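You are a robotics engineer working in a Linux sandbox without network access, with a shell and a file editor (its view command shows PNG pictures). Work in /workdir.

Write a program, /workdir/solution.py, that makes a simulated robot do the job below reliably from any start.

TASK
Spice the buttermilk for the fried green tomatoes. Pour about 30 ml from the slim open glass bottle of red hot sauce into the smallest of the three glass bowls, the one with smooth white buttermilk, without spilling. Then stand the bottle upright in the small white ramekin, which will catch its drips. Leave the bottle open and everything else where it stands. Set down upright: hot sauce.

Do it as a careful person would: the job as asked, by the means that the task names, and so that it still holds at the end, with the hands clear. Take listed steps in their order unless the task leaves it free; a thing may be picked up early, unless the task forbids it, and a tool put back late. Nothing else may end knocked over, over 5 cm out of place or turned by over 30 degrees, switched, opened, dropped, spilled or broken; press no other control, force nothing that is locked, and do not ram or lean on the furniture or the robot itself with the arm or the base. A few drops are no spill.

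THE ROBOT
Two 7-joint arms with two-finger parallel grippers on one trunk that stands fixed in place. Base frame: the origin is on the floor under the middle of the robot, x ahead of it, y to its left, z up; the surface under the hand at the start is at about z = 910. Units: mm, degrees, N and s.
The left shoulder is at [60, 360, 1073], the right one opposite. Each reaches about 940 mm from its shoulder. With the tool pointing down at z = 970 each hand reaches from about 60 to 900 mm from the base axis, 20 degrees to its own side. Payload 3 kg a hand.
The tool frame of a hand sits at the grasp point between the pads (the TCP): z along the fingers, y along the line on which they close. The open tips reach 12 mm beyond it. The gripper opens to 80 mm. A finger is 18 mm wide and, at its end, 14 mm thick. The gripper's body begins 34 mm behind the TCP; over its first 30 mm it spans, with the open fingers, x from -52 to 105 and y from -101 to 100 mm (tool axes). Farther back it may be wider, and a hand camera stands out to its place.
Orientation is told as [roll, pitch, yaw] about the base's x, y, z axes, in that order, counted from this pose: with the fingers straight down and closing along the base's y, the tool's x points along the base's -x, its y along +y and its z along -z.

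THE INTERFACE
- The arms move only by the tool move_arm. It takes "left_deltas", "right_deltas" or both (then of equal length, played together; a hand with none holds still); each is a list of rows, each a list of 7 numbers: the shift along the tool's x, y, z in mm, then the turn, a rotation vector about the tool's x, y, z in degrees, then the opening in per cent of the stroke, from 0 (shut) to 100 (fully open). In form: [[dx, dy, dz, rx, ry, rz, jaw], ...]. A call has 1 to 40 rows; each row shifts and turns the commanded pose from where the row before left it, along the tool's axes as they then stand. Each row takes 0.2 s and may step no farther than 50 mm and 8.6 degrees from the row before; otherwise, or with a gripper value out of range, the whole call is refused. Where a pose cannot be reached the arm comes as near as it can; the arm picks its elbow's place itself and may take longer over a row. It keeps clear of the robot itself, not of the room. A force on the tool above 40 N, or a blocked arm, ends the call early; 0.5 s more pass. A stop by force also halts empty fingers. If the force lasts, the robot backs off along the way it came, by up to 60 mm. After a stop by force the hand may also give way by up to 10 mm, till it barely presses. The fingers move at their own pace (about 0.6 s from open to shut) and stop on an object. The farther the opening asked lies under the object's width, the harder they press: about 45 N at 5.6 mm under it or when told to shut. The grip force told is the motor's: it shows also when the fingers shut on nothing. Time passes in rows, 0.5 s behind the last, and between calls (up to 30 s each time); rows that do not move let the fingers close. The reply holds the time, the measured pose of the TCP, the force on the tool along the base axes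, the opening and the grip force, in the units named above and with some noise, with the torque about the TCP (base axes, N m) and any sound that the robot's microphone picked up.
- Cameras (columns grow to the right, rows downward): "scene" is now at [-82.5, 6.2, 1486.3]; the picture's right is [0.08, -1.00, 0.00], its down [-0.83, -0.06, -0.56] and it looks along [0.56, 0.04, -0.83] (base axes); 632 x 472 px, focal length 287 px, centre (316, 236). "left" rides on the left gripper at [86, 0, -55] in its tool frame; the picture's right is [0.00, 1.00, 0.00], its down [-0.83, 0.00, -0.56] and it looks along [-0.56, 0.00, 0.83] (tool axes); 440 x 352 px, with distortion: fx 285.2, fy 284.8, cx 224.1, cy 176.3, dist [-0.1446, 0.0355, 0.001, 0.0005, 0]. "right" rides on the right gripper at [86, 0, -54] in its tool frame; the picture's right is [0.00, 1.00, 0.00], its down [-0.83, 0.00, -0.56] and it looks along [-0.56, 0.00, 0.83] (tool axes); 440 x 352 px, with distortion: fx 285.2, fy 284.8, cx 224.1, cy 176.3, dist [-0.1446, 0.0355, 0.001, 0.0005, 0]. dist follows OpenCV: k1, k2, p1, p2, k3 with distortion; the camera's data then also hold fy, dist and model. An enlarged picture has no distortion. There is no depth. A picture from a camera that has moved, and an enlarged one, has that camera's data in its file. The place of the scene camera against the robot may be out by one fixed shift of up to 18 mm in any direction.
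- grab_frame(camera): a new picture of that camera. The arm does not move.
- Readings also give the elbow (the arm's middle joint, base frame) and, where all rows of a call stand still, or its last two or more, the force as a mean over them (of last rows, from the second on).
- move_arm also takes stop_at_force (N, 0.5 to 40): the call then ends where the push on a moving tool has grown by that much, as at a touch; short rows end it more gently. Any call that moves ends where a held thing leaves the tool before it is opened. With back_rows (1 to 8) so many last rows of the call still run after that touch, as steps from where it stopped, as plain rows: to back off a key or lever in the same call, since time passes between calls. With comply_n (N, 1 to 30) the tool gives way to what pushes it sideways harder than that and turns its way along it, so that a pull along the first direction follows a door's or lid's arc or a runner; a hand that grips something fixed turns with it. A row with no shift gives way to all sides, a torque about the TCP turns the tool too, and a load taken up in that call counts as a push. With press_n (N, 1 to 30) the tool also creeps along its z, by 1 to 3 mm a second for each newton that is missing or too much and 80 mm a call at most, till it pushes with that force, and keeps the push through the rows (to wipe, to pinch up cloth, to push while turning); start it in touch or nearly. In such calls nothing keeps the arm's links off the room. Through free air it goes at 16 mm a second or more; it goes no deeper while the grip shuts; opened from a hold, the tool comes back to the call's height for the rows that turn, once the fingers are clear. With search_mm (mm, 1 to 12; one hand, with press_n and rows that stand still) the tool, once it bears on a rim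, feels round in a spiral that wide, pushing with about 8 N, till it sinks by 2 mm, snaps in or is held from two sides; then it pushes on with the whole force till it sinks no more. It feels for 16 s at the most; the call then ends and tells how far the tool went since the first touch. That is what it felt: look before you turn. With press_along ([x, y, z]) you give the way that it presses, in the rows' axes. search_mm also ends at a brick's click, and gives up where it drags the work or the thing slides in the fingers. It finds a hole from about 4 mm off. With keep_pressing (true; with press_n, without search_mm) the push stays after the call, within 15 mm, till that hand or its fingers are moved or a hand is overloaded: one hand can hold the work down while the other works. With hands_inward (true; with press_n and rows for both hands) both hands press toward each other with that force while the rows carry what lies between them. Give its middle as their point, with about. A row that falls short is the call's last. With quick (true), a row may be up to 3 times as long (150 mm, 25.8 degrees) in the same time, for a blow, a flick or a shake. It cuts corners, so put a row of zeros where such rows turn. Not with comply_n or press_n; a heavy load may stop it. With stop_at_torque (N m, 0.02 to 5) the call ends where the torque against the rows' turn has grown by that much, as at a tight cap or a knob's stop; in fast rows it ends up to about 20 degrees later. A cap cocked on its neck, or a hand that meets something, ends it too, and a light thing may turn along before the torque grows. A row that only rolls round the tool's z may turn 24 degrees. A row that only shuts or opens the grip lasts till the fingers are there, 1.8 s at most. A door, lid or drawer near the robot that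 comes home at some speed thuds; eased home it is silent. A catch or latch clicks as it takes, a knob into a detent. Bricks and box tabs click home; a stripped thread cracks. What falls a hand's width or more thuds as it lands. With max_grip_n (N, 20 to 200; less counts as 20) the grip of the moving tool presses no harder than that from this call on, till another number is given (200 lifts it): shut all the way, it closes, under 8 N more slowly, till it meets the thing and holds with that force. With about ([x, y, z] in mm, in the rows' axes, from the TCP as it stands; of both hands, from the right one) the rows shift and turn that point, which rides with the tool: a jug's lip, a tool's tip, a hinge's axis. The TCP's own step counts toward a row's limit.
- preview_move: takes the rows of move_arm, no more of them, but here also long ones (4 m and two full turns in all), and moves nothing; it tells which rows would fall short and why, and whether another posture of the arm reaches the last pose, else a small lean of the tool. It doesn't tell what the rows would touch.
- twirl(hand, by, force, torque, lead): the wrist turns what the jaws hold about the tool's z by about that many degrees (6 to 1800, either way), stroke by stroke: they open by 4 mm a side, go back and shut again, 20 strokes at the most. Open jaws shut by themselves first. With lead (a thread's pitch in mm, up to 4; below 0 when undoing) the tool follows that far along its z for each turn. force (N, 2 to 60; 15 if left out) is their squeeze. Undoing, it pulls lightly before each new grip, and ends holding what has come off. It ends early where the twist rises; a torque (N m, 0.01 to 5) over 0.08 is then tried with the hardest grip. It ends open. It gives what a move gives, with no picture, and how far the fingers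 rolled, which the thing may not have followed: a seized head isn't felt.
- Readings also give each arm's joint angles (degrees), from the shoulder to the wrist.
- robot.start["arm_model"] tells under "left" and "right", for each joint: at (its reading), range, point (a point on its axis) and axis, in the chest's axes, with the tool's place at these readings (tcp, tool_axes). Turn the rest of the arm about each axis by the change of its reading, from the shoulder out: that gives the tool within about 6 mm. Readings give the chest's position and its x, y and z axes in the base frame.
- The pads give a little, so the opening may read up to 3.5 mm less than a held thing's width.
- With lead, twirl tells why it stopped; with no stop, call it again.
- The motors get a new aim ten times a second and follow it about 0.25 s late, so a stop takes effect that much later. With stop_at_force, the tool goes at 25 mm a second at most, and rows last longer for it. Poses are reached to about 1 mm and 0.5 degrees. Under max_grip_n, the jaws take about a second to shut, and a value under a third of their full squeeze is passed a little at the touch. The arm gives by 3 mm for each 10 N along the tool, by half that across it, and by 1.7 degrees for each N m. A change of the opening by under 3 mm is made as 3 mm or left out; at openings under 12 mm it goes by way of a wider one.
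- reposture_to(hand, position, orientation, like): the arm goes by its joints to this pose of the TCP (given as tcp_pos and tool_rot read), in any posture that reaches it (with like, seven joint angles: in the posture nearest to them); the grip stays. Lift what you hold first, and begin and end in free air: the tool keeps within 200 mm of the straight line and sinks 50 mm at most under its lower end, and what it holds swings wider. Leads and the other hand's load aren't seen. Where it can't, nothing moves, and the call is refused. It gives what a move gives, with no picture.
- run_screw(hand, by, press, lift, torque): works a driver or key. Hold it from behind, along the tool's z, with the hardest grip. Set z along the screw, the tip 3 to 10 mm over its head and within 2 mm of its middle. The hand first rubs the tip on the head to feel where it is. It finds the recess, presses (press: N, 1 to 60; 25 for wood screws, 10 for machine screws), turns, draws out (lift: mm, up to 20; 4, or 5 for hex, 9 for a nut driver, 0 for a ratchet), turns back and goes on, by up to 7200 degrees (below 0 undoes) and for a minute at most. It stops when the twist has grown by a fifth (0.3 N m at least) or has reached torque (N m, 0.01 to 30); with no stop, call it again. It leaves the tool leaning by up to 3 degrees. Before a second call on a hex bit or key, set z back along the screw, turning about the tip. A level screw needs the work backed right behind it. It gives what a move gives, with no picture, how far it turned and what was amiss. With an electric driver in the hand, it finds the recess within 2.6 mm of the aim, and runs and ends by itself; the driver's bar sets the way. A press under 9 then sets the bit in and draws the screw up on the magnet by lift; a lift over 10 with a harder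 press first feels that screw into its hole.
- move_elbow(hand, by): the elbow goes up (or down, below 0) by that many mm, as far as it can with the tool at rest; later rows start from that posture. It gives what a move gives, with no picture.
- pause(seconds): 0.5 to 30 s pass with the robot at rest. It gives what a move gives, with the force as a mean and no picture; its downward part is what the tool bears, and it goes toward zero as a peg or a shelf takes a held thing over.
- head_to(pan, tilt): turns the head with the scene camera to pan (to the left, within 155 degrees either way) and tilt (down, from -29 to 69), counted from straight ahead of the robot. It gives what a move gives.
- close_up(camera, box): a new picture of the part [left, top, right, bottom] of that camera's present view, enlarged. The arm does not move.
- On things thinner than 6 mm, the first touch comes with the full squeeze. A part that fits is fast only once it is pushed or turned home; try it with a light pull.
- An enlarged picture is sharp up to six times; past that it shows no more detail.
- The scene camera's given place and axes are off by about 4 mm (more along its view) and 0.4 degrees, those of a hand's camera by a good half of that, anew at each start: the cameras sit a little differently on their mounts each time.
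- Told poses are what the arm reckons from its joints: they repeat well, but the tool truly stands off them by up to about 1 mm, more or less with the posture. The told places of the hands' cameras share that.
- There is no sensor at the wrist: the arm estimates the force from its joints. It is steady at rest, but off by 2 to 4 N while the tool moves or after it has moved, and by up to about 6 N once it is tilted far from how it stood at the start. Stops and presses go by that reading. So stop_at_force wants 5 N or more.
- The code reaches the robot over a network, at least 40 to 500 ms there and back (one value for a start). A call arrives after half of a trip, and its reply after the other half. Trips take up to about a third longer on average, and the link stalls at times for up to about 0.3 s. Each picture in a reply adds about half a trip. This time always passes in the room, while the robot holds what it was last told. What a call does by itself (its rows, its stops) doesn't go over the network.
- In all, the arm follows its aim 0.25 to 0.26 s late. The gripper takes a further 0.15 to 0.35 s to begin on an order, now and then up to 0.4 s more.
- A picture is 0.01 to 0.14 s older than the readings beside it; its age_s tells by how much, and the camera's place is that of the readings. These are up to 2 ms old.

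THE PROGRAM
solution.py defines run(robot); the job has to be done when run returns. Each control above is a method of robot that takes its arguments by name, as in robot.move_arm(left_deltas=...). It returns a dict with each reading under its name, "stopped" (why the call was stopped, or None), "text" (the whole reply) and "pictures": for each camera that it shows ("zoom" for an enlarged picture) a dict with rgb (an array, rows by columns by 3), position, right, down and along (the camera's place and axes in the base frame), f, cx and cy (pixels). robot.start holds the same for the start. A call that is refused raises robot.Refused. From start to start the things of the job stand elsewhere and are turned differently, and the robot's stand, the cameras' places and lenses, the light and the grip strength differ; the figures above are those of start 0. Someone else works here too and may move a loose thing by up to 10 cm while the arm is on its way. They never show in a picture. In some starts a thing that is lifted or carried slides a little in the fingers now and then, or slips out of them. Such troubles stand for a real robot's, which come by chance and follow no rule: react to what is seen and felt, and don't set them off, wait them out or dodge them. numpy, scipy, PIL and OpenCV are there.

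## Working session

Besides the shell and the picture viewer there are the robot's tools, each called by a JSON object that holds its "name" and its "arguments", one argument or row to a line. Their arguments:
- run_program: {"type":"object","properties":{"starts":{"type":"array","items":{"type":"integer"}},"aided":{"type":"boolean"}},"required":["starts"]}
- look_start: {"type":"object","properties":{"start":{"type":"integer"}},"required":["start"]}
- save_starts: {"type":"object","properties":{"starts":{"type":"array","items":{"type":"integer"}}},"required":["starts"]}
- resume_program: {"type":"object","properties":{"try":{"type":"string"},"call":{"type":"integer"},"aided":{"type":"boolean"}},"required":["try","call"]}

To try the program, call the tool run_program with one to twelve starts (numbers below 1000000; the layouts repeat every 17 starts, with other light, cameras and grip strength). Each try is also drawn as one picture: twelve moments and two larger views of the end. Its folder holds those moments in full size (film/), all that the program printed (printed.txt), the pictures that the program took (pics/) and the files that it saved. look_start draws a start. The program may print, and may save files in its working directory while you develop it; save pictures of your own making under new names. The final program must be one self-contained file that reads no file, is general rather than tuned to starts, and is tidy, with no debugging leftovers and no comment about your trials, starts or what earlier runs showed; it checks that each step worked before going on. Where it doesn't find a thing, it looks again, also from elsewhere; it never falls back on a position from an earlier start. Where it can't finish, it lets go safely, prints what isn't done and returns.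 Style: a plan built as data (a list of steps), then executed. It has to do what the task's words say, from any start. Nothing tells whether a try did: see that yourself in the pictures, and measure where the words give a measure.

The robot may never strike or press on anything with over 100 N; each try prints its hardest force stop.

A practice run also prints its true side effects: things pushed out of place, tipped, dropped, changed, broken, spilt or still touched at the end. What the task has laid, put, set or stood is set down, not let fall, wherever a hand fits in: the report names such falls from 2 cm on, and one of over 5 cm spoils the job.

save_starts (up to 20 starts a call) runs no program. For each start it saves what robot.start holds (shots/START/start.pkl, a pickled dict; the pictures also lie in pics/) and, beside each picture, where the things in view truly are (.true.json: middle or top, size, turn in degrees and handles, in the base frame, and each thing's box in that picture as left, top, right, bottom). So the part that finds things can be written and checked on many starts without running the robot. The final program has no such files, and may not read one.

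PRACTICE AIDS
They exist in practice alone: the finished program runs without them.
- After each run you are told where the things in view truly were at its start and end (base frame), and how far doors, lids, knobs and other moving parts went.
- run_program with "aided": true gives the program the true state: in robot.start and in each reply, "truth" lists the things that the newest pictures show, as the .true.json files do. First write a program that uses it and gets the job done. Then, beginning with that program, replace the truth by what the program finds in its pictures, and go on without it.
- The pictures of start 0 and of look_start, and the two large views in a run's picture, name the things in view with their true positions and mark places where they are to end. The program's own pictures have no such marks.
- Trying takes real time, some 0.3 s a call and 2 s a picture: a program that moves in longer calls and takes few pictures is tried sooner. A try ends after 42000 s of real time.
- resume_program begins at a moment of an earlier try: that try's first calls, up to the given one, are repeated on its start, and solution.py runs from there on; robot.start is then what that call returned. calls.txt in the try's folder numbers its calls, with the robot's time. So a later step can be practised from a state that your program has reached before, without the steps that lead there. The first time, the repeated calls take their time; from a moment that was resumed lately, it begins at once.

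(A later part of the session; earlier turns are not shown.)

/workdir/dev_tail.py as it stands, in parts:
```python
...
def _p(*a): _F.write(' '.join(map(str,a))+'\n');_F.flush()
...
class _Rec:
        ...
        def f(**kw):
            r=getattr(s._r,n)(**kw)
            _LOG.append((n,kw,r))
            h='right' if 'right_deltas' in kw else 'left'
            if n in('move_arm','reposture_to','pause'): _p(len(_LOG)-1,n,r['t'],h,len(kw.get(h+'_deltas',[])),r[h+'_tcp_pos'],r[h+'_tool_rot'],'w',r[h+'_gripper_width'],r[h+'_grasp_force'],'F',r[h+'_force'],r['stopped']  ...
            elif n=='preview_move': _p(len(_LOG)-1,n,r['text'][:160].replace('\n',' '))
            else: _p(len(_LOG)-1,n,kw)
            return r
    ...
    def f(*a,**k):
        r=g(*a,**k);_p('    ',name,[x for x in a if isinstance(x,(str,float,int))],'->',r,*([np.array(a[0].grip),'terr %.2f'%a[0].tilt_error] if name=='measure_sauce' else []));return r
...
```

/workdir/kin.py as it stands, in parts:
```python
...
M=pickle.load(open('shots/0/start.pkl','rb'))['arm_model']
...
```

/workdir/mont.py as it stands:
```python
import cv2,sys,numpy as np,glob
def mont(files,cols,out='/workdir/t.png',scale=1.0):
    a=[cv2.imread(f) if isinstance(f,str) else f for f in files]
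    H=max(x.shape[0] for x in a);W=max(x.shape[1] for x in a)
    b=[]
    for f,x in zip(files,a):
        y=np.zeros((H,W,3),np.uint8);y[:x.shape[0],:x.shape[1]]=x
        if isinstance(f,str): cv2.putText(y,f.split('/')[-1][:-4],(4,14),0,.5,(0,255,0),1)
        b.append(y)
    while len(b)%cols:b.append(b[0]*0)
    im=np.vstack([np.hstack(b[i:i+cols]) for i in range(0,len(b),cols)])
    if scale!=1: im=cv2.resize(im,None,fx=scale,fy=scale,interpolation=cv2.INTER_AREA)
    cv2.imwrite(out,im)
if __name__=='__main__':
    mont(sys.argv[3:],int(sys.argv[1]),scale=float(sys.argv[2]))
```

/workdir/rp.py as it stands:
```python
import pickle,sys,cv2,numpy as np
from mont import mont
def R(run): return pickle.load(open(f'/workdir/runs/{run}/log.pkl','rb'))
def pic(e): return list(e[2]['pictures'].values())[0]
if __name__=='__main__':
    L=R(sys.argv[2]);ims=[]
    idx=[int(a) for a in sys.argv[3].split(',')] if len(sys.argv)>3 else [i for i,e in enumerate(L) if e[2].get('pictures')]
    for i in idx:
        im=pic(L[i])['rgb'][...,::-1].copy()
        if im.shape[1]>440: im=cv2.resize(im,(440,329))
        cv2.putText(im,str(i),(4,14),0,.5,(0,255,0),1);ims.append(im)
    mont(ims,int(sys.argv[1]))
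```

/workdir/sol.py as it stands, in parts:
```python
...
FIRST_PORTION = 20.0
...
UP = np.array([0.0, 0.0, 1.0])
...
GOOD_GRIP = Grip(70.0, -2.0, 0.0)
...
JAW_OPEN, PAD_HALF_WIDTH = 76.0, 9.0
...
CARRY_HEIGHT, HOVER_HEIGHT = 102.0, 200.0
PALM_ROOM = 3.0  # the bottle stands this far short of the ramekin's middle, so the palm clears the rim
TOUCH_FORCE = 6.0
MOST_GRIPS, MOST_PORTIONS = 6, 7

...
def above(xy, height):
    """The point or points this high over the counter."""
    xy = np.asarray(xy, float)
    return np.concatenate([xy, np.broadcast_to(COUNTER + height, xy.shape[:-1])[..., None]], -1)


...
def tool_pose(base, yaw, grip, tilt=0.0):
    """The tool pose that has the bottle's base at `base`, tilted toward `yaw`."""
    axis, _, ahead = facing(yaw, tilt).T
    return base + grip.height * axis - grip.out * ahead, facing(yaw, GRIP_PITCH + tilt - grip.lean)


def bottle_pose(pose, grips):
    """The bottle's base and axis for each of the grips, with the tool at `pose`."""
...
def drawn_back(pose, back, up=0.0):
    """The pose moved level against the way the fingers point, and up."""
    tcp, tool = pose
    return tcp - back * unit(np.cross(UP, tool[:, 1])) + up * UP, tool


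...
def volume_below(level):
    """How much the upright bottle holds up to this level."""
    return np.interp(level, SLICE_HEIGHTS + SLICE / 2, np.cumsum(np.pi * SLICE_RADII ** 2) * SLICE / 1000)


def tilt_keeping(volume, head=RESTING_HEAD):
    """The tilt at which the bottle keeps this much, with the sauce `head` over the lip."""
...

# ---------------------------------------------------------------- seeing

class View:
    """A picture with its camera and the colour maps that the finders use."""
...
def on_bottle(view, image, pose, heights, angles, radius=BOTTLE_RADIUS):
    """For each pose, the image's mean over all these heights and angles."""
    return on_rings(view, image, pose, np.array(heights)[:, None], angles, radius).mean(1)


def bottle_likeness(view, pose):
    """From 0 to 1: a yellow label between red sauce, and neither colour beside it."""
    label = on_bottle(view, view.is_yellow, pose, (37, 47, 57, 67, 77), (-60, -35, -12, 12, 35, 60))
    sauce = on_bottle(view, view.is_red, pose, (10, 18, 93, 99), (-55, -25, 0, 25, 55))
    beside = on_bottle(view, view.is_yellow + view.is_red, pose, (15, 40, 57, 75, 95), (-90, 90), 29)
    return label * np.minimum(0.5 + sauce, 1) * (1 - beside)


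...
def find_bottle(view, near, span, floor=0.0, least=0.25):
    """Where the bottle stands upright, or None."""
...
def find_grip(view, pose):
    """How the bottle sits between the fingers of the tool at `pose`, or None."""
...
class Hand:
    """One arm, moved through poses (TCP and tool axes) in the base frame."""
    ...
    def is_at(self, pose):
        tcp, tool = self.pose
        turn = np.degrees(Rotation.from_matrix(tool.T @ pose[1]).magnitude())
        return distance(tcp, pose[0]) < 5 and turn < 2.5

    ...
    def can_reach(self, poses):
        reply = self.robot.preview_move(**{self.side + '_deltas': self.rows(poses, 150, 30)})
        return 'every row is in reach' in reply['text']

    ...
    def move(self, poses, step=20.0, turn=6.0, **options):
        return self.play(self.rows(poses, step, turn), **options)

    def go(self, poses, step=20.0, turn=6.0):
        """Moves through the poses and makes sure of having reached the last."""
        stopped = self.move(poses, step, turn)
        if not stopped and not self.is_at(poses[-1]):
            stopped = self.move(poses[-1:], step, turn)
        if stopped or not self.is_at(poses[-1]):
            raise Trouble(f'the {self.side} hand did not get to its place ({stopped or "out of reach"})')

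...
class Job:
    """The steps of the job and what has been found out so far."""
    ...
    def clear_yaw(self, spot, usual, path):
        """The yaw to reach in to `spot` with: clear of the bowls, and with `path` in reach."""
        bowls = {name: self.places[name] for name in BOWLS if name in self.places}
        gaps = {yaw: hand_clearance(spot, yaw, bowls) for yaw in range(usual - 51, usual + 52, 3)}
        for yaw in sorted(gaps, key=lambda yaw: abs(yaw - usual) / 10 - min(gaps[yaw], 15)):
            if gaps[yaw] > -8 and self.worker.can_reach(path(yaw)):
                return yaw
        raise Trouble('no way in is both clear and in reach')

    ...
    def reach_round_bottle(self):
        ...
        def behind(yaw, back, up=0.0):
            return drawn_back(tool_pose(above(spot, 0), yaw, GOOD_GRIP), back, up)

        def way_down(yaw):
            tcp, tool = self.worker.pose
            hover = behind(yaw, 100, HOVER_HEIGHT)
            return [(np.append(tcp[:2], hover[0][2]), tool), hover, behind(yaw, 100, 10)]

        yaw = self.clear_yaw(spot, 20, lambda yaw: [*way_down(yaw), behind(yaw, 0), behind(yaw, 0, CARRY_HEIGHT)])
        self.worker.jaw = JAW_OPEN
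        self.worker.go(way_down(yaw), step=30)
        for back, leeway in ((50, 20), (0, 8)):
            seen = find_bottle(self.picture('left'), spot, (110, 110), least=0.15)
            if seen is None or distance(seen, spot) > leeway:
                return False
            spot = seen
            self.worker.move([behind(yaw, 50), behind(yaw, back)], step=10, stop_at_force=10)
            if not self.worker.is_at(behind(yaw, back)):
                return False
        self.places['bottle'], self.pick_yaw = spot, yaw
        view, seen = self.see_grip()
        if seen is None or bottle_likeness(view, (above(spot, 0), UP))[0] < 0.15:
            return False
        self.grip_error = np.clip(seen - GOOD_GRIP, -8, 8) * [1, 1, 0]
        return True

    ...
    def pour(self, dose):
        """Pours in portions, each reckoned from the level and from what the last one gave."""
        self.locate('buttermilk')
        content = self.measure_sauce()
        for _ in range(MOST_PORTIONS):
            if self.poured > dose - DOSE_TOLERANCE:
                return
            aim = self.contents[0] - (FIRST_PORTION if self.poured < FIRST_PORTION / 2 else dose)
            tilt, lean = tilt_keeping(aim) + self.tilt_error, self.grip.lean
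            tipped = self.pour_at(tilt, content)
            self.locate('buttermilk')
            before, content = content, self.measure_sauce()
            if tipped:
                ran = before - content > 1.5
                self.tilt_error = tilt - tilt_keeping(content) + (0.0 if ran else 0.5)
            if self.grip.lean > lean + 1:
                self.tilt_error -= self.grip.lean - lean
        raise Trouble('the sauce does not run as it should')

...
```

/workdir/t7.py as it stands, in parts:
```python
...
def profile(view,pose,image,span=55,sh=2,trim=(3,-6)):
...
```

{"name": "resume_program", "arguments": {
  "try": "014_start112",
  "call": 11
}}

```text
start 112: the program ran to its end; ended at 21 s after 104 calls; force stops 0; side effects: none; picture: runs/015_start112/film.png
truly, at the start (base frame, mm): hot sauce bottle middle [282.0, 175.0, 995.0], turned 128.0 degrees; buttermilk bowl middle [378.0, 71.0, 949.0], turned 90.0 degrees; sauce bowl middle [302.0, -131.0, 933.0], turned 72.0 degrees; flour bowl middle [490.0, -150.0, 963.0], turned 90.0 degrees; whisk middle [550.0, -325.0, 937.0], turned -180.0 degrees; dial thermometer middle [307.0, 559.0, 1029.0], turned -10.0 degrees; crumb bowl middle [379.0, 266.0, 956.0], turned 90.0 degrees; green tomato slice middle [544.0, 291.0, 920.0], turned 90.0 degrees; dredging fork middle [695.0, -200.0, 921.0], turned 94.0 degrees; teaspoon middle [665.0, -70.0, 917.0], turned 176.0 degrees; salt jar cap middle [292.0, -305.0, 969.0], turned 102.0 degrees; green tomato slice middle [534.0, 215.0, 921.0], turned 137.0 degrees; green tomato slice middle [650.0, 291.0, 920.0], turned -82.0 degrees; glass lid middle [380.0, 637.0, 1093.0], turned 71.0 degrees; salt jar middle [292.0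, -305.0, 942.0], turned 102.0 degrees; green tomato slice middle [537.0, 143.0, 920.0], turned -176.0 degrees
truly, at the end (base frame, mm): hot sauce bottle middle [282.0, 175.0, 995.0], turned 128.0 degrees; buttermilk bowl middle [378.0, 71.0, 949.0], turned 90.0 degrees; sauce bowl middle [302.0, -131.0, 933.0], turned 72.0 degrees; crumb bowl middle [379.0, 266.0, 956.0], turned 90.0 degrees; flour bowl middle [490.0, -150.0, 963.0], turned 90.0 degrees; dial thermometer middle [307.0, 559.0, 1029.0], turned -10.0 degrees; salt jar cap middle [292.0, -305.0, 969.0], turned 102.0 degrees; hot sauce cap middle [280.0, -210.0, 917.0], turned 90.0 degrees; green tomato slice middle [537.0, 143.0, 920.0], turned -176.0 degrees; green tomato slice middle [534.0, 215.0, 921.0], turned 137.0 degrees; green tomato slice middle [547.0, 58.0, 920.0], turned -129.0 degrees; salt jar middle [292.0, -305.0, 942.0], turned 102.0 degrees; teaspoon middle [665.0, -70.0, 917.0], turned 176.0 degrees
```

{"name": "resume_program", "arguments": {
  "try": "014_start116",
  "call": 11
}}

```text
start 116: the program ran to its end; ended at 51 s after 104 calls; force stops 0; side effects: none; picture: runs/016_start116/film.png
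truly, at the start (base frame, mm): hot sauce bottle middle [332.0, 175.0, 995.0], turned 128.0 degrees; buttermilk bowl middle [428.0, 71.0, 949.0], turned 90.0 degrees; sauce bowl middle [321.0, -112.0, 933.0], turned -2.0 degrees; flour bowl middle [540.0, -150.0, 963.0], turned 90.0 degrees; green tomato slice middle [594.0, 291.0, 920.0], turned 90.0 degrees; green tomato slice middle [584.0, 215.0, 921.0], turned 137.0 degrees; crumb bowl middle [429.0, 266.0, 956.0], turned 90.0 degrees; green tomato slice middle [700.0, 291.0, 920.0], turned -82.0 degrees; green tomato slice middle [706.0, 206.0, 920.0], turned -35.0 degrees; baking tray middle [659.0, 176.0, 922.0], turned 88.0 degrees; green tomato slice middle [587.0, 143.0, 920.0], turned -176.0 degrees; paper towel middle [659.0, 177.0, 914.0], its own corners [[766.0, -2.0, 915.0], [776.0, 350.0, 914.0], [552.0, 356.0, 914.0], [542.0, 4.0, 914.0]], 100% lying open; dial thermometer middle [357.0, 559.0, 1029.0], turned -10.0 degrees; green tomato slice middle [696.0, 126.0, 920.0], turned 12.0 degrees; salt jar cap middle [342.0, -305.0, 969.0], turned 102.0 degrees; whisk middle [600.0, -325.0, 937.0], turned -180.0 degrees
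truly, at the end (base frame, mm): hot sauce bottle middle [332.0, 175.0, 995.0], turned 128.0 degrees; buttermilk bowl middle [428.0, 71.0, 949.0], turned 90.0 degrees; sauce bowl middle [321.0, -112.0, 933.0], turned -2.0 degrees; crumb bowl middle [429.0, 266.0, 956.0], turned 90.0 degrees; flour bowl middle [540.0, -150.0, 963.0], turned 90.0 degrees; dial thermometer middle [357.0, 559.0, 1029.0], turned -10.0 degrees; salt jar cap middle [342.0, -305.0, 969.0], turned 102.0 degrees; hot sauce cap middle [330.0, -210.0, 917.0], turned 90.0 degrees; green tomato slice middle [587.0, 143.0, 920.0], turned -176.0 degrees; green tomato slice middle [597.0, 58.0, 920.0], turned -129.0 degrees; green tomato slice middle [584.0, 215.0, 921.0], turned 137.0 degrees; salt jar middle [342.0, -305.0, 942.0], turned 102.0 degrees; teaspoon middle [715.0, -70.0, 917.0], turned 176.0 degrees
```

```bash
cd /workdir && cat sol.py > solution.py; grep MAP runs/015_start112/log.txt runs/016_start116/log.txt | cut -d: -f2-; python3 -c "
import kin;print(kin.M['left']['range'])"; cat kin.py | head -45
```

```text
MAP [282. 175.] 8:3/6B 7/21B |11:5/6B 12/21B |14:5/6B 13/20B |17:5/6B 15/20B |20:ok ok |23:ok ok |26:ok ok |29:ok ok |32:ok ok |35:ok ok |38:ok ok |41:ok ok |44:ok ok 
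MAP [286. 179.] 8:3/6B 7/21B |11:4/6B 9/21B |14:5/6B 12/20B |17:5/6B 14/20B |20:6/6B 16/20B |23:ok ok |26:ok ok |29:ok ok |32:ok ok |35:ok ok |38:ok ok |41:ok ok |44:ok ok 
MAP [278. 179.] 8:3/6B 7/21B |11:5/6B 12/21B |14:5/6B 13/20B |17:5/6B 14/20B |20:6/6B 16/20B |23:ok ok |26:ok ok |29:ok ok |32:ok ok |35:ok ok |38:ok ok |41:ok ok |44:ok ok 
MAP [277. 171.] 8:4/6B 8/21B |11:5/6B 13/21B |14:5/6B 13/20B |17:5/6B 15/20B |20:ok ok |23:ok ok |26:ok ok |29:ok ok |32:ok ok |35:ok ok |38:ok ok |41:ok ok |44:ok ok 
MAP [332. 175.] 8:3/6B 6/21B |11:4/6B 8/21B |14:5/6J 12/20B |17:ok ok |20:ok ok |23:ok ok |26:ok ok |29:ok ok |32:ok ok |35:ok ok |38:ok ok |41:ok ok |44:ok ok 
MAP [336. 179.] 8:3/6B 5/21B |11:3/6B 7/21B |14:5/6B 11/20B |17:6/6J 17/20J |20:ok ok |23:ok ok |26:ok ok |29:ok ok |32:ok ok |35:ok ok |38:ok ok |41:ok ok |44:ok ok 
MAP [328. 179.] 8:3/6B 6/21B |11:3/6B 7/21B |14:5/6B 11/20B |17:5/6B 14/20B |20:ok ok |23:ok ok |26:ok ok |29:ok ok |32:ok ok |35:ok ok |38:ok ok |41:ok ok |44:ok ok 
MAP [327. 171.] 8:3/6B 7/21B |11:4/6B 9/21B |14:5/6B 12/20B |17:ok ok |20:ok ok |23:ok ok |26:ok ok |29:ok ok |32:ok ok |35:ok ok |38:ok ok |41:ok ok |44:ok ok 
[[-164.0, 164.0], [-99.0, 99.0], [-164.0, 164.0], [6.0, 174.0], [-164.0, 164.0], [-33.0, 179.0], [-209.0, 119.0]]
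import numpy as np,pickle
from scipy.spatial.transform import Rotation as Ro
from scipy.optimize import least_squares
R0=np.diag([-1.,1,-1])
def rot(rpy): return Ro.from_euler('xyz',rpy,degrees=True).as_matrix()@R0
M=pickle.load(open('shots/0/start.pkl','rb'))['arm_model']
CH=np.array([0,0,1073.])
def fk(h,q,m=M):
    m=m[h];R=np.eye(3);t=np.zeros(3);pts=[]
    for i in range(7):
        p=np.array(m['point'][i]);a=np.array(m['axis'][i]);a=a/np.linalg.norm(a)
        pts.append(R@p+t+CH)
        Ri=Ro.from_rotvec(a*np.radians(q[i]-m['at'][i])).as_matrix()
        t=t+R@(p-Ri@p);R=R@Ri
    return R@np.array(m['tcp'])+t+CH,R@np.array(m['tool_axes']).T,pts
def ik(h,P,R,q0,w=0.02):
    rg=np.array(M[h]['range'])
    def f(q):
        p,r,_=fk(h,q)
        return np.r_[p-P,300*Ro.from_matrix(r@R.T).as_rotvec(),w*(q-q0)]
    s=least_squares(f,np.clip(q0,rg[:,0]+1,rg[:,1]-1),bounds=(rg[:,0],rg[:,1]))
    return s.x,np.linalg.norm(s.fun[:6])
def side(yaw,down):
    y,d=np.radians([yaw,down])
    z=np.array([np.cos(y)*np.cos(d),np.sin(y)*np.cos(d),-np.sin(d)])
    x=np.array([np.cos(y)*np.sin(d),np.sin(y)*np.sin(d),np.cos(d)])
    return np.c_[x,np.cross(z,x),z]
if __name__=='__main__':
    np.set_printoptions(precision=0,suppress=True)
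    rng=np.random.default_rng(0)
    for h in('right','left'):
      for name,P,R in [('grasp',[332,125,1000],side(0,10)),('grasp',[282,75,1000],side(0,10)),('grasp',[282,175,1000],side(0,10)),('grasp',[382,175,1000],side(0,10)),('pour',[350,21,1030],side(0,100)),('ram',[343,-153,1010],side(30,10)),('ram',[343,-153,1010],side(0,10)),('ram',[285,-200,1010],side(0,10)),('ram',[285,-200,1010],side(-30,10)),('ram',[405,-226,1010],side(-20,10))]:
        print(h,name,P)
        rg=np.array(M[h]['range']);out=[]
        for k in range(12):
            q,e=ik(h,np.array(P,float),R,np.array([rng.uniform(-90,90),0,0,120,rng.uniform(-120,120),80,rng.uniform(-180,90)]))
            if e<1: out.append((min((q-rg[:,0]).min(),(rg[:,1]-q).min()),q,fk(h,q)[2][3],fk(h,q)[2][4]))
        out.sort(key=lambda a:-a[0])
        for o in out[:3]: print('    ',round(o[0]),*o[1:])
```

```bash
cd /workdir && cat > exp3.py <<'EOF'

def run(robot):
    job=Job(robot);w=job.worker
    spot=np.array([282.,175.])
    def behind(yaw, back, up=0.0):
        return drawn_back(tool_pose(above(spot, 0), yaw, GOOD_GRIP), back, up)
    w.jaw=JAW_OPEN
    w.go([behind(23,100,HOVER_HEIGHT),behind(23,100,10)],step=30)
    for yaw in (26,29,32,35,38,41):
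        w.move([behind(yaw,50)],step=10)
        s=w.move([behind(yaw,0)],step=10,stop_at_force=10)
        t=robot.grab_frame(camera='right')['truth']
        _p('TRUE',yaw,s,w.is_at(behind(yaw,0)),[(a['name'],a.get('middle')) for a in t if a['name'] in('buttermilk bowl','hot sauce bottle','crumb bowl')])
        w.move([behind(yaw,50)],step=10)
EOF
cat sol.py exp3.py dev_tail.py > solution.py
```

```text
(no output)
```

{"name": "resume_program", "arguments": {
  "try": "014_start112",
  "call": 11,
  "aided": true
}}

```text
start 112: the program ran to its end; ended at 45 s after 25 calls; force stops 0; side effects: none; picture: runs/017_start112/film.png
truly, at the start (base frame, mm): hot sauce bottle middle [282.0, 175.0, 995.0], turned 128.0 degrees; buttermilk bowl middle [378.0, 71.0, 949.0], turned 90.0 degrees; sauce bowl middle [302.0, -131.0, 933.0], turned 72.0 degrees; flour bowl middle [490.0, -150.0, 963.0], turned 90.0 degrees; whisk middle [550.0, -325.0, 937.0], turned -180.0 degrees; dial thermometer middle [307.0, 559.0, 1029.0], turned -10.0 degrees; crumb bowl middle [379.0, 266.0, 956.0], turned 90.0 degrees; green tomato slice middle [544.0, 291.0, 920.0], turned 90.0 degrees; dredging fork middle [695.0, -200.0, 921.0], turned 94.0 degrees; teaspoon middle [665.0, -70.0, 917.0], turned 176.0 degrees; salt jar cap middle [292.0, -305.0, 969.0], turned 102.0 degrees; green tomato slice middle [534.0, 215.0, 921.0], turned 137.0 degrees; green tomato slice middle [650.0, 291.0, 920.0], turned -82.0 degrees; glass lid middle [380.0, 637.0, 1093.0], turned 71.0 degrees; salt jar middle [292.0, -305.0, 942.0], turned 102.0 degrees; green tomato slice middle [537.0, 143.0, 920.0], turned -176.0 degrees
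truly, at the end (base frame, mm): hot sauce bottle middle [282.0, 175.0, 995.0], turned 128.0 degrees; buttermilk bowl middle [402.0, 74.0, 949.0], turned 82.0 degrees; sauce bowl middle [302.0, -131.0, 933.0], turned 72.0 degrees; crumb bowl middle [379.0, 266.0, 956.0], turned 90.0 degrees; green tomato slice middle [537.0, 143.0, 920.0], turned -176.0 degrees; green tomato slice middle [534.0, 215.0, 921.0], turned 137.0 degrees; green tomato slice middle [547.0, 58.0, 920.0], turned -129.0 degrees; green tomato slice middle [544.0, 291.0, 920.0], turned 90.0 degrees; dial thermometer middle [307.0, 559.0, 1029.0], turned -10.0 degrees; flour bowl middle [490.0, -150.0, 963.0], turned 90.0 degrees; hot sauce cap middle [280.0, -210.0, 917.0], turned 90.0 degrees; baking tray middle [609.0, 176.0, 922.0], turned 88.0 degrees; paper towel middle [609.0, 177.0, 914.0], its own corners [[716.0, -2.0, 915.0], [726.0, 350.0, 914.0], [502.0, 356.0, 914.0], [492.0, 4.0, 914.0]], 100% lying open; green tomato slice middle [646.0, 126.0, 920.0], turned 12.0 degrees; salt jar cap middle [292.0, -305.0, 969.0], turned 102.0 degrees; green tomato slice middle [656.0, 206.0, 920.0], turned -35.0 degrees
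```

```bash
cd /workdir && cp sol.py solution.py; grep TRUE runs/017_start112/log.txt | cut -c1-260
```

```text
TRUE 26 None True [('hot sauce bottle', None), ('buttermilk bowl', None), ('crumb bowl', None)]
TRUE 29 None True [('hot sauce bottle', None), ('buttermilk bowl', None), ('crumb bowl', None)]
TRUE 32 None True [('hot sauce bottle', None), ('buttermilk bowl', None), ('crumb bowl', None)]
TRUE 35 None True [('hot sauce bottle', None), ('buttermilk bowl', None), ('crumb bowl', None)]
TRUE 38 None True [('hot sauce bottle', None), ('buttermilk bowl', None), ('crumb bowl', None)]
TRUE 41 None True [('hot sauce bottle', None), ('buttermilk bowl', None), ('crumb bowl', None)]
```

```bash
cd /workdir && python3 - <<'EOF'
from rp import R
L=R('017_start112')
for e in L:
    if e[0]=='grab_frame':
        print([{k:v for k,v in a.items() if 'mid' in k or 'turn' in k} for a in e[2]['truth'] if a['name']=='buttermilk bowl'])
EOF
```

```text
[{}]
[{}]
[{}]
[{}]
[{}]
[{}]
```

```bash
cd /workdir && python3 - <<'EOF'
from rp import R
L=R('017_start112')
for e in L:
    if e[0]=='grab_frame':
        print([a for a in e[2]['truth'] if a['name']=='buttermilk bowl'])
EOF
```

```text
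[{'name': 'buttermilk bowl', 'centre': [378.0, 71.0, 949.0], 'size': [172.0, 169.0, 78.0], 'yaw': 90.0, 'tilt': 0, 'foot_top_z': [910.0, 988.0]}]
[{'name': 'buttermilk bowl', 'centre': [382.0, 71.0, 949.0], 'size': [172.0, 169.0, 78.0], 'yaw': 89.0, 'tilt': 0, 'foot_top_z': [910.0, 988.0]}]
[{'name': 'buttermilk bowl', 'centre': [386.0, 72.0, 949.0], 'size': [172.0, 169.0, 78.0], 'yaw': 87.0, 'tilt': 0, 'foot_top_z': [910.0, 988.0]}]
[{'name': 'buttermilk bowl', 'centre': [393.0, 72.0, 949.0], 'size': [172.0, 169.0, 78.0], 'yaw': 85.0, 'tilt': 0, 'foot_top_z': [910.0, 988.0]}]
[{'name': 'buttermilk bowl', 'centre': [397.0, 73.0, 949.0], 'size': [172.0, 169.0, 78.0], 'yaw': 84.0, 'tilt': 0, 'foot_top_z': [910.0, 988.0]}]
[{'name': 'buttermilk bowl', 'centre': [402.0, 74.0, 949.0], 'size': [172.0, 169.0, 78.0], 'yaw': 82.0, 'tilt': 0, 'foot_top_z': [910.0, 988.0]}]
```

```bash
cd /workdir && python3 - <<'EOF'
s=open('sol.py').read()
def rep(a,b):
    global s
    assert s.count(a)==1,(s.count(a),a)
    s=s.replace(a,b)
rep('''            if gaps[yaw] > -8 and self.worker.can_reach(path(yaw)):''','''            if gaps[yaw] > LEAST_GAP and self.worker.can_reach(path(yaw)):''')
rep('''TOUCH_FORCE = 6.0
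''','''LEAST_GAP = -12.0  # between the bowls and the box round the hand, whose corners are empty
REACH_MARGIN = np.array([0.0, 6.0, 0.0])  # toward the working shoulder
TOUCH_FORCE = 6.0
''')
rep('''        yaw = self.clear_yaw(spot, 20, lambda yaw: [*way_down(yaw), behind(yaw, 0), behind(yaw, 0, CARRY_HEIGHT)])
''','''        def whole_way(yaw):
            lifted, tool = behind(yaw, 0, CARRY_HEIGHT)
            return [*way_down(yaw), behind(yaw, 0), (lifted + REACH_MARGIN, tool)]

        yaw = self.clear_yaw(spot, 20, whole_way)
''')
rep("np.clip(seen - GOOD_GRIP, -8, 8)","np.clip(seen - GOOD_GRIP, -12, 12)")
rep('''            aim = self.contents[0] - (FIRST_PORTION if self.poured < FIRST_PORTION / 2 else dose)
            tilt, lean = tilt_keeping(aim) + self.tilt_error, self.grip.lean
''','''            tilt = tilt_keeping(content - next_portion(self.poured, dose)) + self.tilt_error
            lean = self.grip.lean
''')
rep('''# ---------------------------------------------------------------- seeing
''','''def next_portion(poured, dose):
    """How much to aim at: first a part to learn from, then the rest, and a top-up sparingly."""
    if poured < FIRST_PORTION / 2:
        return FIRST_PORTION - poured
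    rest = dose - poured
    return rest + 1 if rest > 7 else rest / 2


# ---------------------------------------------------------------- seeing
''')
open('sol.py','w').write(s)
EOF
cat > exp4.py <<'EOF'

_loc=Job.locate;_cnt={}
def _locate(self,name):
    p=_loc(self,name);_cnt[name]=_cnt.get(name,0)+1
    off={('bottle',2):[-10,-45],('buttermilk',4):[-25,-15],('ramekin',2):[-10,-50]}.get((name,_cnt[name]))
    if off: p=self.places[name]=p+off;_p('INJECT',name,off)
    return p
Job.locate=_locate
EOF
cat sol.py exp4.py dev_tail.py > solution.py
```

```text
(no output)
```

{"name": "run_program", "arguments": {
  "starts": [111],
  "aided": true
}}

```text
start 111: the program ran to its end; ended at 158 s after 122 calls; force stops 0; side effects: none; picture: runs/018_start111/film.png
truly, at the start (base frame, mm): hot sauce bottle middle [332.0, 125.0, 995.0], turned 128.0 degrees; buttermilk bowl middle [428.0, 21.0, 949.0], turned 90.0 degrees; sauce bowl middle [331.0, -155.0, 933.0], turned 48.0 degrees; green tomato slice middle [584.0, 165.0, 921.0], turned 137.0 degrees; green tomato slice middle [594.0, 241.0, 920.0], turned 90.0 degrees; flour bowl middle [540.0, -200.0, 963.0], turned 90.0 degrees; crumb bowl middle [429.0, 216.0, 956.0], turned 90.0 degrees; green tomato slice middle [587.0, 93.0, 920.0], turned -176.0 degrees; baking tray middle [659.0, 126.0, 922.0], turned 88.0 degrees; green tomato slice middle [700.0, 241.0, 920.0], turned -82.0 degrees; paper towel middle [659.0, 127.0, 914.0], its own corners [[766.0, -52.0, 915.0], [776.0, 300.0, 914.0], [552.0, 306.0, 914.0], [542.0, -46.0, 914.0]], 100% lying open; green tomato slice middle [707.0, 156.0, 920.0], turned -35.0 degrees; whisk middle [600.0, -375.0, 937.0], turned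 -180.0 degrees; green tomato slice middle [696.0, 76.0, 920.0], turned 12.0 degrees; salt jar cap middle [342.0, -355.0, 969.0], turned 102.0 degrees; dial thermometer middle [357.0, 509.0, 1029.0], turned -10.0 degrees
truly, at the end (base frame, mm): hot sauce bottle middle [331.0, -156.0, 1003.0], turned 96.0 degrees; buttermilk bowl middle [428.0, 21.0, 949.0], turned 90.0 degrees; sauce bowl middle [331.0, -155.0, 933.0], turned 48.0 degrees; hot sauce cap middle [330.0, -260.0, 917.0], turned 90.0 degrees; salt jar cap middle [342.0, -355.0, 969.0], turned 102.0 degrees; salt jar middle [342.0, -355.0, 942.0], turned 102.0 degrees; flour bowl middle [540.0, -200.0, 963.0], turned 90.0 degrees; green tomato slice middle [597.0, 8.0, 920.0], turned -129.0 degrees
Gripping anew: the bottle has slid in the fingers.
Done: about 28 ml poured, and the bottle stands in the ramekin.
```

```bash
cd /workdir && cp sol.py solution.py; grep -E "INJECT|None|pour_at|measure|off_ram|clear_yaw|find_bottle" runs/018_start111/log.txt | cut -c1-120
```

```text
     find_bottle [] -> [331. 126.]
     find_bottle [] -> [331.5 124.8]
     find_bottle [] -> [331.8 124.8]
INJECT bottle [-10, -45]
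     clear_yaw [20] -> -4
     find_bottle [] -> [338.5 127.2]
     find_bottle [] -> [331.5 124.8]
     clear_yaw [20] -> 20
     find_bottle [] -> [337. 127.]
     find_bottle [] -> [334.5 126.2]
INJECT buttermilk [-25, -15]
     find_bottle [] -> [331.8 124.2]
     clear_yaw [20] -> 20
     find_bottle [] -> [337.5 126.8]
     find_bottle [] -> [334.5 126. ]
     measure_sauce [] -> 93.06284939857687 [70.9 -2.6 -1.2] terr 0.00
     pour_at [87.3950210108415, 93.06284939857687] -> True
     measure_sauce [] -> 74.04270499594793 [71.1 -2.9 -1.2] terr 0.00
     pour_at [88.78112814670902, 74.04270499594793] -> True
     measure_sauce [] -> 64.66849096893796 [71.1 -3.  -1. ] terr 0.11
INJECT ramekin [-10, -50]
     clear_yaw [-12] -> -12
     find_ramekin [] -> None
     find_bottle [70.0] -> [ 321.2 -203. ]
     off_ramekin [70.0] -> None
     find_ramekin [] -> None
     clear_yaw [-12] -> -12
     find_bottle [70.0] -> [ 330.5 -152.2]
     off_ramekin [70.0] -> [ 3. -3.]
     find_bottle [8.0] -> [ 332.8 -155.2]
     off_ramekin [8.0] -> [0.8 0.8]
     find_bottle [8.0] -> [ 331.8 -155.2]
     off_ramekin [8.0] -> [1.8 0. ]
```

```bash
cd /workdir && grep -A22 "INJECT buttermilk" runs/018_start111/log.txt | cut -c1-170; grep -B8 "INJECT buttermilk" runs/018_start111/log.txt | cut -c1-170
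```

```text
INJECT buttermilk [-25, -15]
33 move_arm 33.8 left 7 [295.3, 4.2, 1081.3] [-1.3, 80.1, 178.8] w 38.9 22.0 F [-0.1, -0.4, -0.9] 
34 pause 35.4 left 0 [295.6, 4.3, 1081.7] [-1.3, 80.0, 178.9] w 38.9 22.0 F [-0.6, 0.0, -1.4] 
35 close_up {'camera': 'right', 'box': [180, 175, 341, 303]}
     find_grip [] -> [97.8 -5.4 -2. ]
36 move_arm 39.0 left 14 [337.2, 127.2, 1143.0] [1.6, 80.0, -158.5] w 38.9 21.9 F [-0.5, -0.7, -1.0] 
37 move_arm 47.6 left 40 [335.2, 126.3, 1042.0] [1.5, 80.0, -158.7] w 38.9 22.0 F [0.5, 0.6, -1.1] 
38 move_arm 51.3 left 31 [335.0, 126.0, 1005.7] [1.2, 80.0, -158.9] w 38.9 21.2 F [0.4, 0.6, 1.9] stopped in row 16 (left hand): the force on the tool changed by as much 
39 move_arm 52.4 left 16 [335.0, 125.9, 1005.7] [1.1, 80.0, -159.1] w 38.9 22.3 F [-0.2, 0.3, 1.7] stopped in row 2 (left hand): the force on the tool changed by as much 
40 move_arm 53.9 left 3 [335.0, 125.8, 1005.7] [0.8, 80.0, -159.4] w 60.8 0.1 F [-0.2, -0.1, 1.8] 
41 move_arm 55.7 left 6 [268.6, 102.6, 1005.5] [0.8, 80.0, -159.3] w 60.8 0.0 F [0.4, 0.4, 0.6] 
42 close_up {'camera': 'right', 'box': [107, 83, 297, 235]}
     find_bowl ['buttermilk'] -> [428.5  19.8]
43 close_up {'camera': 'right', 'box': [135, 168, 263, 270]}
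     find_bottle [] -> [331.8 124.2]
44 preview_move every row is in reach
     clear_yaw [20] -> 20
45 move_arm 59.5 left 15 [240.2, 89.8, 989.7] [1.2, 80.2, -158.9] w 60.8 0.1 F [-0.3, -0.5, 1.5] 
46 grab_frame {'camera': 'left'}
     find_bottle [] -> [337.5 126.8]
47 move_arm 62.6 left 7 [292.4, 111.1, 980.3] [-0.1, 79.6, -160.2] w 60.8 0.0 F [-0.1, 0.3, 1.2] 
48 grab_frame {'camera': 'left'}
     find_bottle [] -> [334.5 126. ]
     find_bottle [] -> [334.5 126.2]
28 move_arm 26.2 left 7 [336.8, 126.4, 980.4] [1.5, 79.7, -158.1] w 61.0 0.1 F [-0.3, 0.1, -0.3] 
29 close_up {'camera': 'right', 'box': [135, 175, 259, 274]}
     find_grip [] -> [70.1 -5.3  0. ]
30 move_arm 27.9 left 3 [336.3, 126.8, 980.6] [1.8, 80.0, -158.1] w 38.9 21.7 F [0.4, 1.4, 1.2] 
31 move_arm 31.8 left 17 [336.7, 127.4, 1081.9] [2.0, 80.0, -157.9] w 38.9 21.8 F [-0.4, 0.1, -1.5] 
32 close_up {'camera': 'right', 'box': [89, 83, 279, 234]}
     find_bowl ['buttermilk'] -> [428.5  19.8]
INJECT buttermilk [-25, -15]
```

```bash
cd /workdir && cat > t8.py <<'EOF'
import sys,glob,numpy as np
from rp import R,pic
from sol import *
from t7 import profile
for run in sorted(r.split('/')[-1] for p in sys.argv[1:] for r in glob.glob('runs/'+p)):
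    L=R(run);out=[];last=None;most=1e9;pend=[]
    for i,e in enumerate(L):
        if e[0]=='pause': last=e[2]
        if e[0]=='close_up' and L[i-1][0]=='grab_frame' and last is not None and e[1]['box'][1]<130 and L[i-2][0]=='move_arm' and abs(L[i-2][2]['right_tcp_pos'][1]-last['left_tcp_pos'][1])<120:
            h=Hand.__new__(Hand);h.side='left';h.reading=last
            v=View(pic(e));g=find_grip(v,h.pose)
            if g is None: out.append('None');continue
            bp=bottle_pose(h.pose,g)
            lv,ed=profile(v,bp,v.red)
            b=np.argmax(ed);m=(np.abs(lv-lv[b])>5)
            if len(pend)>=2: m&=volume_below(lv)<pend[(len(pend)//2)*2-1]+5
            pend.append(volume_below(lv[b]))
            out.append('%.0f:%.0f/%.0f(%.2f)'%(lv[b],ed[b],ed[m].max(),bottle_likeness(v,bp)[0]))
    print(run[9:],' '.join(out),'zEnd',[e[2]['left_tcp_pos'][2] for e in L if e[0]=='move_arm'][-1])
EOF
python3 t8.py '013_*' '014_*'
```

```text
101 101:46/8(0.48) 101:51/6(0.62) 87:40/1(0.50) 87:35/6(0.57) 74:18/9(0.47) 74:14/8(0.57) zEnd 1188.7
102 109:57/10(0.45) 110:52/6(0.59) 93:45/5(0.46) 93:40/3(0.59) 80:33/8(0.44) 81:25/7(0.59) zEnd 1187.5
103 109:50/5(0.36) 110:61/5(0.40) 90:38/3(0.34) 91:46/3(0.42) 81:32/5(0.31) 82:32/6(0.38) zEnd 1189.6
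104 94:54/3(0.49) 94:54/4(0.56) 84:34/4(0.51) 84:30/5(0.56) 68:19/8(0.49) 68:18/8(0.57) zEnd 1187.5
105 99:49/6(0.44) 98:47/3(0.55) 84:28/4(0.48) 84:22/6(0.53) 74:22/6(0.46) 74:18/3(0.52) 71:18/2(0.42) 70:14/4(0.52) zEnd 1188.2
106 124:53/11(0.44) 122:59/7(0.55) 105:39/11(0.43) 103:40/6(0.55) 88:37/2(0.48) 87:34/5(0.57) zEnd 1189.0
107 87:52/2(0.41) 87:52/3(0.54) 71:25/6(0.40) 72:18/6(0.56) 62:23/2(0.41) 62:18/2(0.55) 56:19/2(0.37) 57:15/2(0.52) zEnd 1188.3
108 113:42/12(0.40) 112:45/8(0.54) 96:37/3(0.46) 95:39/4(0.57) 88:32/2(0.47) 87:33/4(0.55) 80:28/7(0.46) 78:22/8(0.56) zEnd 1202.7
109 122:49/7(0.46) 122:59/7(0.50) 101:26/7(0.39) 101:37/7(0.52) 91:44/3(0.39) 91:50/4(0.49) 85:39/2(0.42) 85:43/6(0.47) zEnd 1189.3
110 88:53/3(0.59) 88:56/4(0.59) 77:24/7(0.57) 76:19/8(0.57) 60:18/1(0.56) 60:17/0(0.57) zEnd 1187.9
111 89:60/2(0.45) 88:52/3(0.56) 76:26/7(0.44) 76:18/6(0.57) 62:19/2(0.41) 63:20/3(0.57) zEnd 1187.8
112 102:48/8(0.46) 102:45/4(0.61) 88:41/3(0.50) 88:37/4(0.63) 77:25/6(0.48) 76:22/6(0.60) 71:24/2(0.48) 70:19/4(0.61) zEnd 1187.9
113 88:55/3(0.55) 88:55/2(0.64) 75:22/7(0.50) 75:21/8(0.62) 60:17/2(0.47) 60:14/1(0.63) zEnd 1188.0
114 116:50/9(0.47) 114:53/6(0.56) 96:38/8(0.51) 95:39/4(0.55) 87:29/5(0.53) 86:27/6(0.55) 84:23/4(0.52) 82:20/8(0.54) zEnd 1189.1
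115 92:48/3(0.39) 93:51/3(0.48) 75:25/7(0.40) 76:18/6(0.49) 64:17/2(0.39) 66:12/3(0.46) zEnd 1188.0
116 102:51/7(0.44) 102:47/5(0.56) 84:33/4(0.50) 84:32/6(0.57) 76:27/7(0.47) 75:19/6(0.56) zEnd 1189.4
117 102:43/6(0.44) 102:55/5(0.53) 90:39/4(0.45) 90:50/5(0.53) 77:27/5(0.47) 77:18/10(0.53) 72:26/2(0.41) 72:23/4(0.53) zEnd 1187.5
```

```bash
cd /workdir && cat > replay.py <<'EOF'
import sys,glob,inspect,collections,pickle,numpy as np,io,contextlib
from rp import R
import sol
from sol import *
class End(Exception):pass
class Fake:
    class Refused(Exception):pass
    def __init__(s,L): s.L=L;s.i=0;s.start=L[0][2]
    def __getattr__(s,n):
        def f(**kw):
            if s.i>=len(s.L) or s.L[s.i][0]!=n: raise End(f'{s.i} {n}')
            s.i+=1;return s.L[s.i-1][2]
        return f
S=None
def note(k,v): S[k].append(float(v))
_fb,_fg,_fr=sol.find_bottle,sol.find_grip,sol.find_round
def fb(view,near,span,floor=0.0,least=0.25):
    r=_fb(view,near,span,floor,0.0)
    s=bottle_likeness(view,(above(r,floor),UP))[0] if r is not None else 0
    note('bot%s/%d'%(least,floor) if span[0]<200 else 'botW',s);return r if s>least else None
def fg(view,pose,*a,**k):
    r=_fg(view,pose,*a,**k);who=inspect.stack()[2].function
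    note('grip_'+who[:5],0 if r is None else bottle_likeness(view,bottle_pose(pose,r))[0]);return r
def fr(lk,places,least):
    r=_fr(lk,places,-1);s=lk(r)[0];note(('bowl' if least>.4 else 'ram')+('W' if len(places)>2000 else ''),s);return r if s>least else None
sol.find_bottle,sol.find_grip,sol.find_round=fb,fg,fr
for run in sorted(r.split('/')[-1] for p in sys.argv[1:] for r in glob.glob('runs/'+p)):
    S=collections.defaultdict(list);end=''
    try:
        with contextlib.redirect_stdout(io.StringIO()): sol.run(Fake(R(run)))
    except End as e: end='END '+str(e)
    print(run[9:],' '.join('%s %.2f'%(k,min(v)) for k,v in sorted(S.items())),end,flush=True)
EOF
time python3 replay.py '013_*' '014_*'
```

```text
101 bot0.15/0 0.43 bot0.25/0 0.94 bot0.25/70 0.86 bot0.25/8 0.62 botW 0.80 bowl 0.86 bowlW 0.70 grip_check 0.66 grip_measu 0.47 grip_reach 0.58 ram 0.58 ramW 0.89 
102 bot0.15/0 0.38 bot0.25/0 0.96 bot0.25/70 0.82 bot0.25/8 0.65 botW 0.86 bowl 0.80 bowlW 0.69 grip_check 0.64 grip_measu 0.44 grip_reach 0.58 ram 0.60 ramW 0.91 
103 bot0.15/0 0.22 bot0.25/0 0.88 bot0.25/70 0.53 bot0.25/8 0.45 botW 0.72 bowl 0.81 bowlW 0.68 grip_check 0.53 grip_measu 0.31 grip_reach 0.39 ram 0.59 ramW 0.93 
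104 bot0.15/0 0.28 bot0.25/0 0.96 bot0.25/70 0.87 bot0.25/8 0.59 botW 0.81 bowl 0.82 bowlW 0.73 grip_check 0.59 grip_measu 0.49 grip_reach 0.58 ram 0.63 ramW 0.91 
105 bot0.15/0 0.33 bot0.25/0 0.92 bot0.25/70 0.72 bot0.25/8 0.61 botW 0.81 bowl 0.77 bowlW 0.62 grip_check 0.63 grip_measu 0.42 grip_reach 0.48 ram 0.64 ramW 0.88 
106 bot0.15/0 0.31 bot0.25/0 0.94 bot0.25/70 0.67 bot0.25/8 0.57 botW 0.81 bowl 0.85 bowlW 0.69 grip_check 0.66 grip_measu 0.43 grip_reach 0.55 ram 0.58 ramW 0.91 
107 bot0.15/0 0.22 bot0.25/0 0.92 bot0.25/70 0.58 bot0.25/8 0.48 botW 0.78 bowl 0.82 bowlW 0.61 grip_check 0.55 grip_measu 0.37 grip_reach 0.44 ram 0.53 ramW 0.96 
108 bot0.15/0 0.27 bot0.25/0 0.97 bot0.25/70 0.86 bot0.25/8 0.73 botW 0.85 bowl 0.80 bowlW 0.69 grip_check 0.66 grip_measu 0.40 grip_reach 0.45 ram 0.72 ramW 0.91 
109 bot0.15/0 0.35 bot0.25/0 0.91 bot0.25/70 0.78 bot0.25/8 0.64 botW 0.79 bowl 0.80 bowlW 0.64 grip_check 0.65 grip_measu 0.39 grip_reach 0.51 ram 0.57 ramW 0.90 
110 bot0.15/0 0.18 bot0.25/0 0.94 bot0.25/70 0.77 bot0.25/8 0.61 botW 0.91 bowl 0.86 bowlW 0.61 grip_check 0.64 grip_measu 0.56 grip_reach 0.58 ram 0.55 ramW 0.89 
111 bot0.15/0 0.24 bot0.25/0 0.96 bot0.25/70 0.84 bot0.25/8 0.58 botW 0.82 bowl 0.81 bowlW 0.66 grip_check 0.60 grip_measu 0.41 grip_reach 0.54 ram 0.70 ramW 0.88 
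112 bot0.15/0 0.55 bot0.25/0 0.89 bot0.25/70 0.73 bot0.25/8 0.54 botW 0.83 bowl 0.85 bowlW 0.69 grip_check 0.68 grip_measu 0.46 grip_reach 0.56 ram 0.62 ramW 0.86 
113 bot0.15/0 0.20 bot0.25/0 0.89 bot0.25/70 0.84 bot0.25/8 0.62 botW 0.86 bowl 0.88 bowlW 0.69 grip_check 0.65 grip_measu 0.47 grip_reach 0.58 ram 0.62 ramW 0.82 
114 bot0.15/0 0.33 bot0.25/0 0.93 bot0.25/70 0.73 bot0.25/8 0.52 botW 0.83 bowl 0.83 bowlW 0.75 grip_check 0.62 grip_measu 0.47 grip_reach 0.51 ram 0.62 ramW 0.92 
115 bot0.15/0 0.34 bot0.25/0 0.93 bot0.25/70 0.84 bot0.25/8 0.61 botW 0.80 bowl 0.81 bowlW 0.73 grip_check 0.64 grip_measu 0.39 grip_reach 0.47 ram 0.67 ramW 0.93 
116 bot0.15/0 0.30 bot0.25/0 0.94 bot0.25/70 0.88 bot0.25/8 0.67 botW 0.83 bowl 0.84 bowlW 0.73 grip_check 0.63 grip_measu 0.44 grip_reach 0.55 ram 0.71 ramW 0.88 
117 bot0.15/0 0.32 bot0.25/0 0.95 bot0.25/70 0.75 bot0.25/8 0.57 botW 0.78 bowl 0.81 bowlW 0.66 grip_check 0.62 grip_measu 0.41 grip_reach 0.46 ram 0.72 ramW 0.86 
real	0m30.732s
user	0m24.608s
sys	0m6.740s
```

```bash
cd /workdir && cat > t9.py <<'EOF'
import cv2,numpy as np,glob,sys
from rp import R,pic
from sol import *
from mont import mont
def lefts(pats):
  for run in sorted(r.split('/')[-1] for p in pats for r in glob.glob('runs/'+p)):
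    L=R(run)
    for i,e in enumerate(L):
        if e[0]=='grab_frame' and e[1]['camera']=='left':
            tcp=np.array(L[i-1][2]['left_tcp_pos'][:2])
            yield run,i,pic(e),tcp
if __name__=='__main__':
  ims=[]
  for run,i,p,tcp in lefts(['014_start110','014_start113','013_start103']):
    if i>22: continue
    v=View(p);b=find_bottle(v,tcp+[70,25],(110,110),least=0)
    pose=(above(b,0),UP)
    label = on_bottle(v, v.is_yellow, pose, (37, 47, 57, 67, 77), (-60, -35, -12, 12, 35, 60))
    sauce = on_bottle(v, v.is_red, pose, (10, 18, 93, 99), (-55, -25, 0, 25, 55))
    beside = on_bottle(v, v.is_yellow + v.is_red, pose, (15, 40, 57, 75, 95), (-90, 90), 29)
    print(run,i,b,label,sauce,beside)
    ims.append(np.vstack([p['rgb'][...,::-1],(np.dstack([0*v.is_red,v.is_yellow,v.is_red])*255).astype(np.uint8)]))
  cv2.imwrite('t.png',cv2.resize(np.hstack(ims),None,fx=.6,fy=.6,interpolation=cv2.INTER_AREA))
EOF
python3 t9.py
```

```text
013_start103 15 [387.45 178.05] [0.383808] [0.51370114] [0.]
013_start103 17 [383.1 177. ] [0.30038598] [0.30991364] [0.]
014_start110 15 [381.25  77.  ] [0.4393703] [0.5051607] [0.]
014_start110 17 [382.    76.95] [0.33893648] [0.02199144] [0.]
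014_start113 15 [329.65 124.15] [0.38729146] [0.45516044] [0.00119111]
014_start113 17 [330.25 123.5 ] [0.3517088] [0.05630309] [0.]
```

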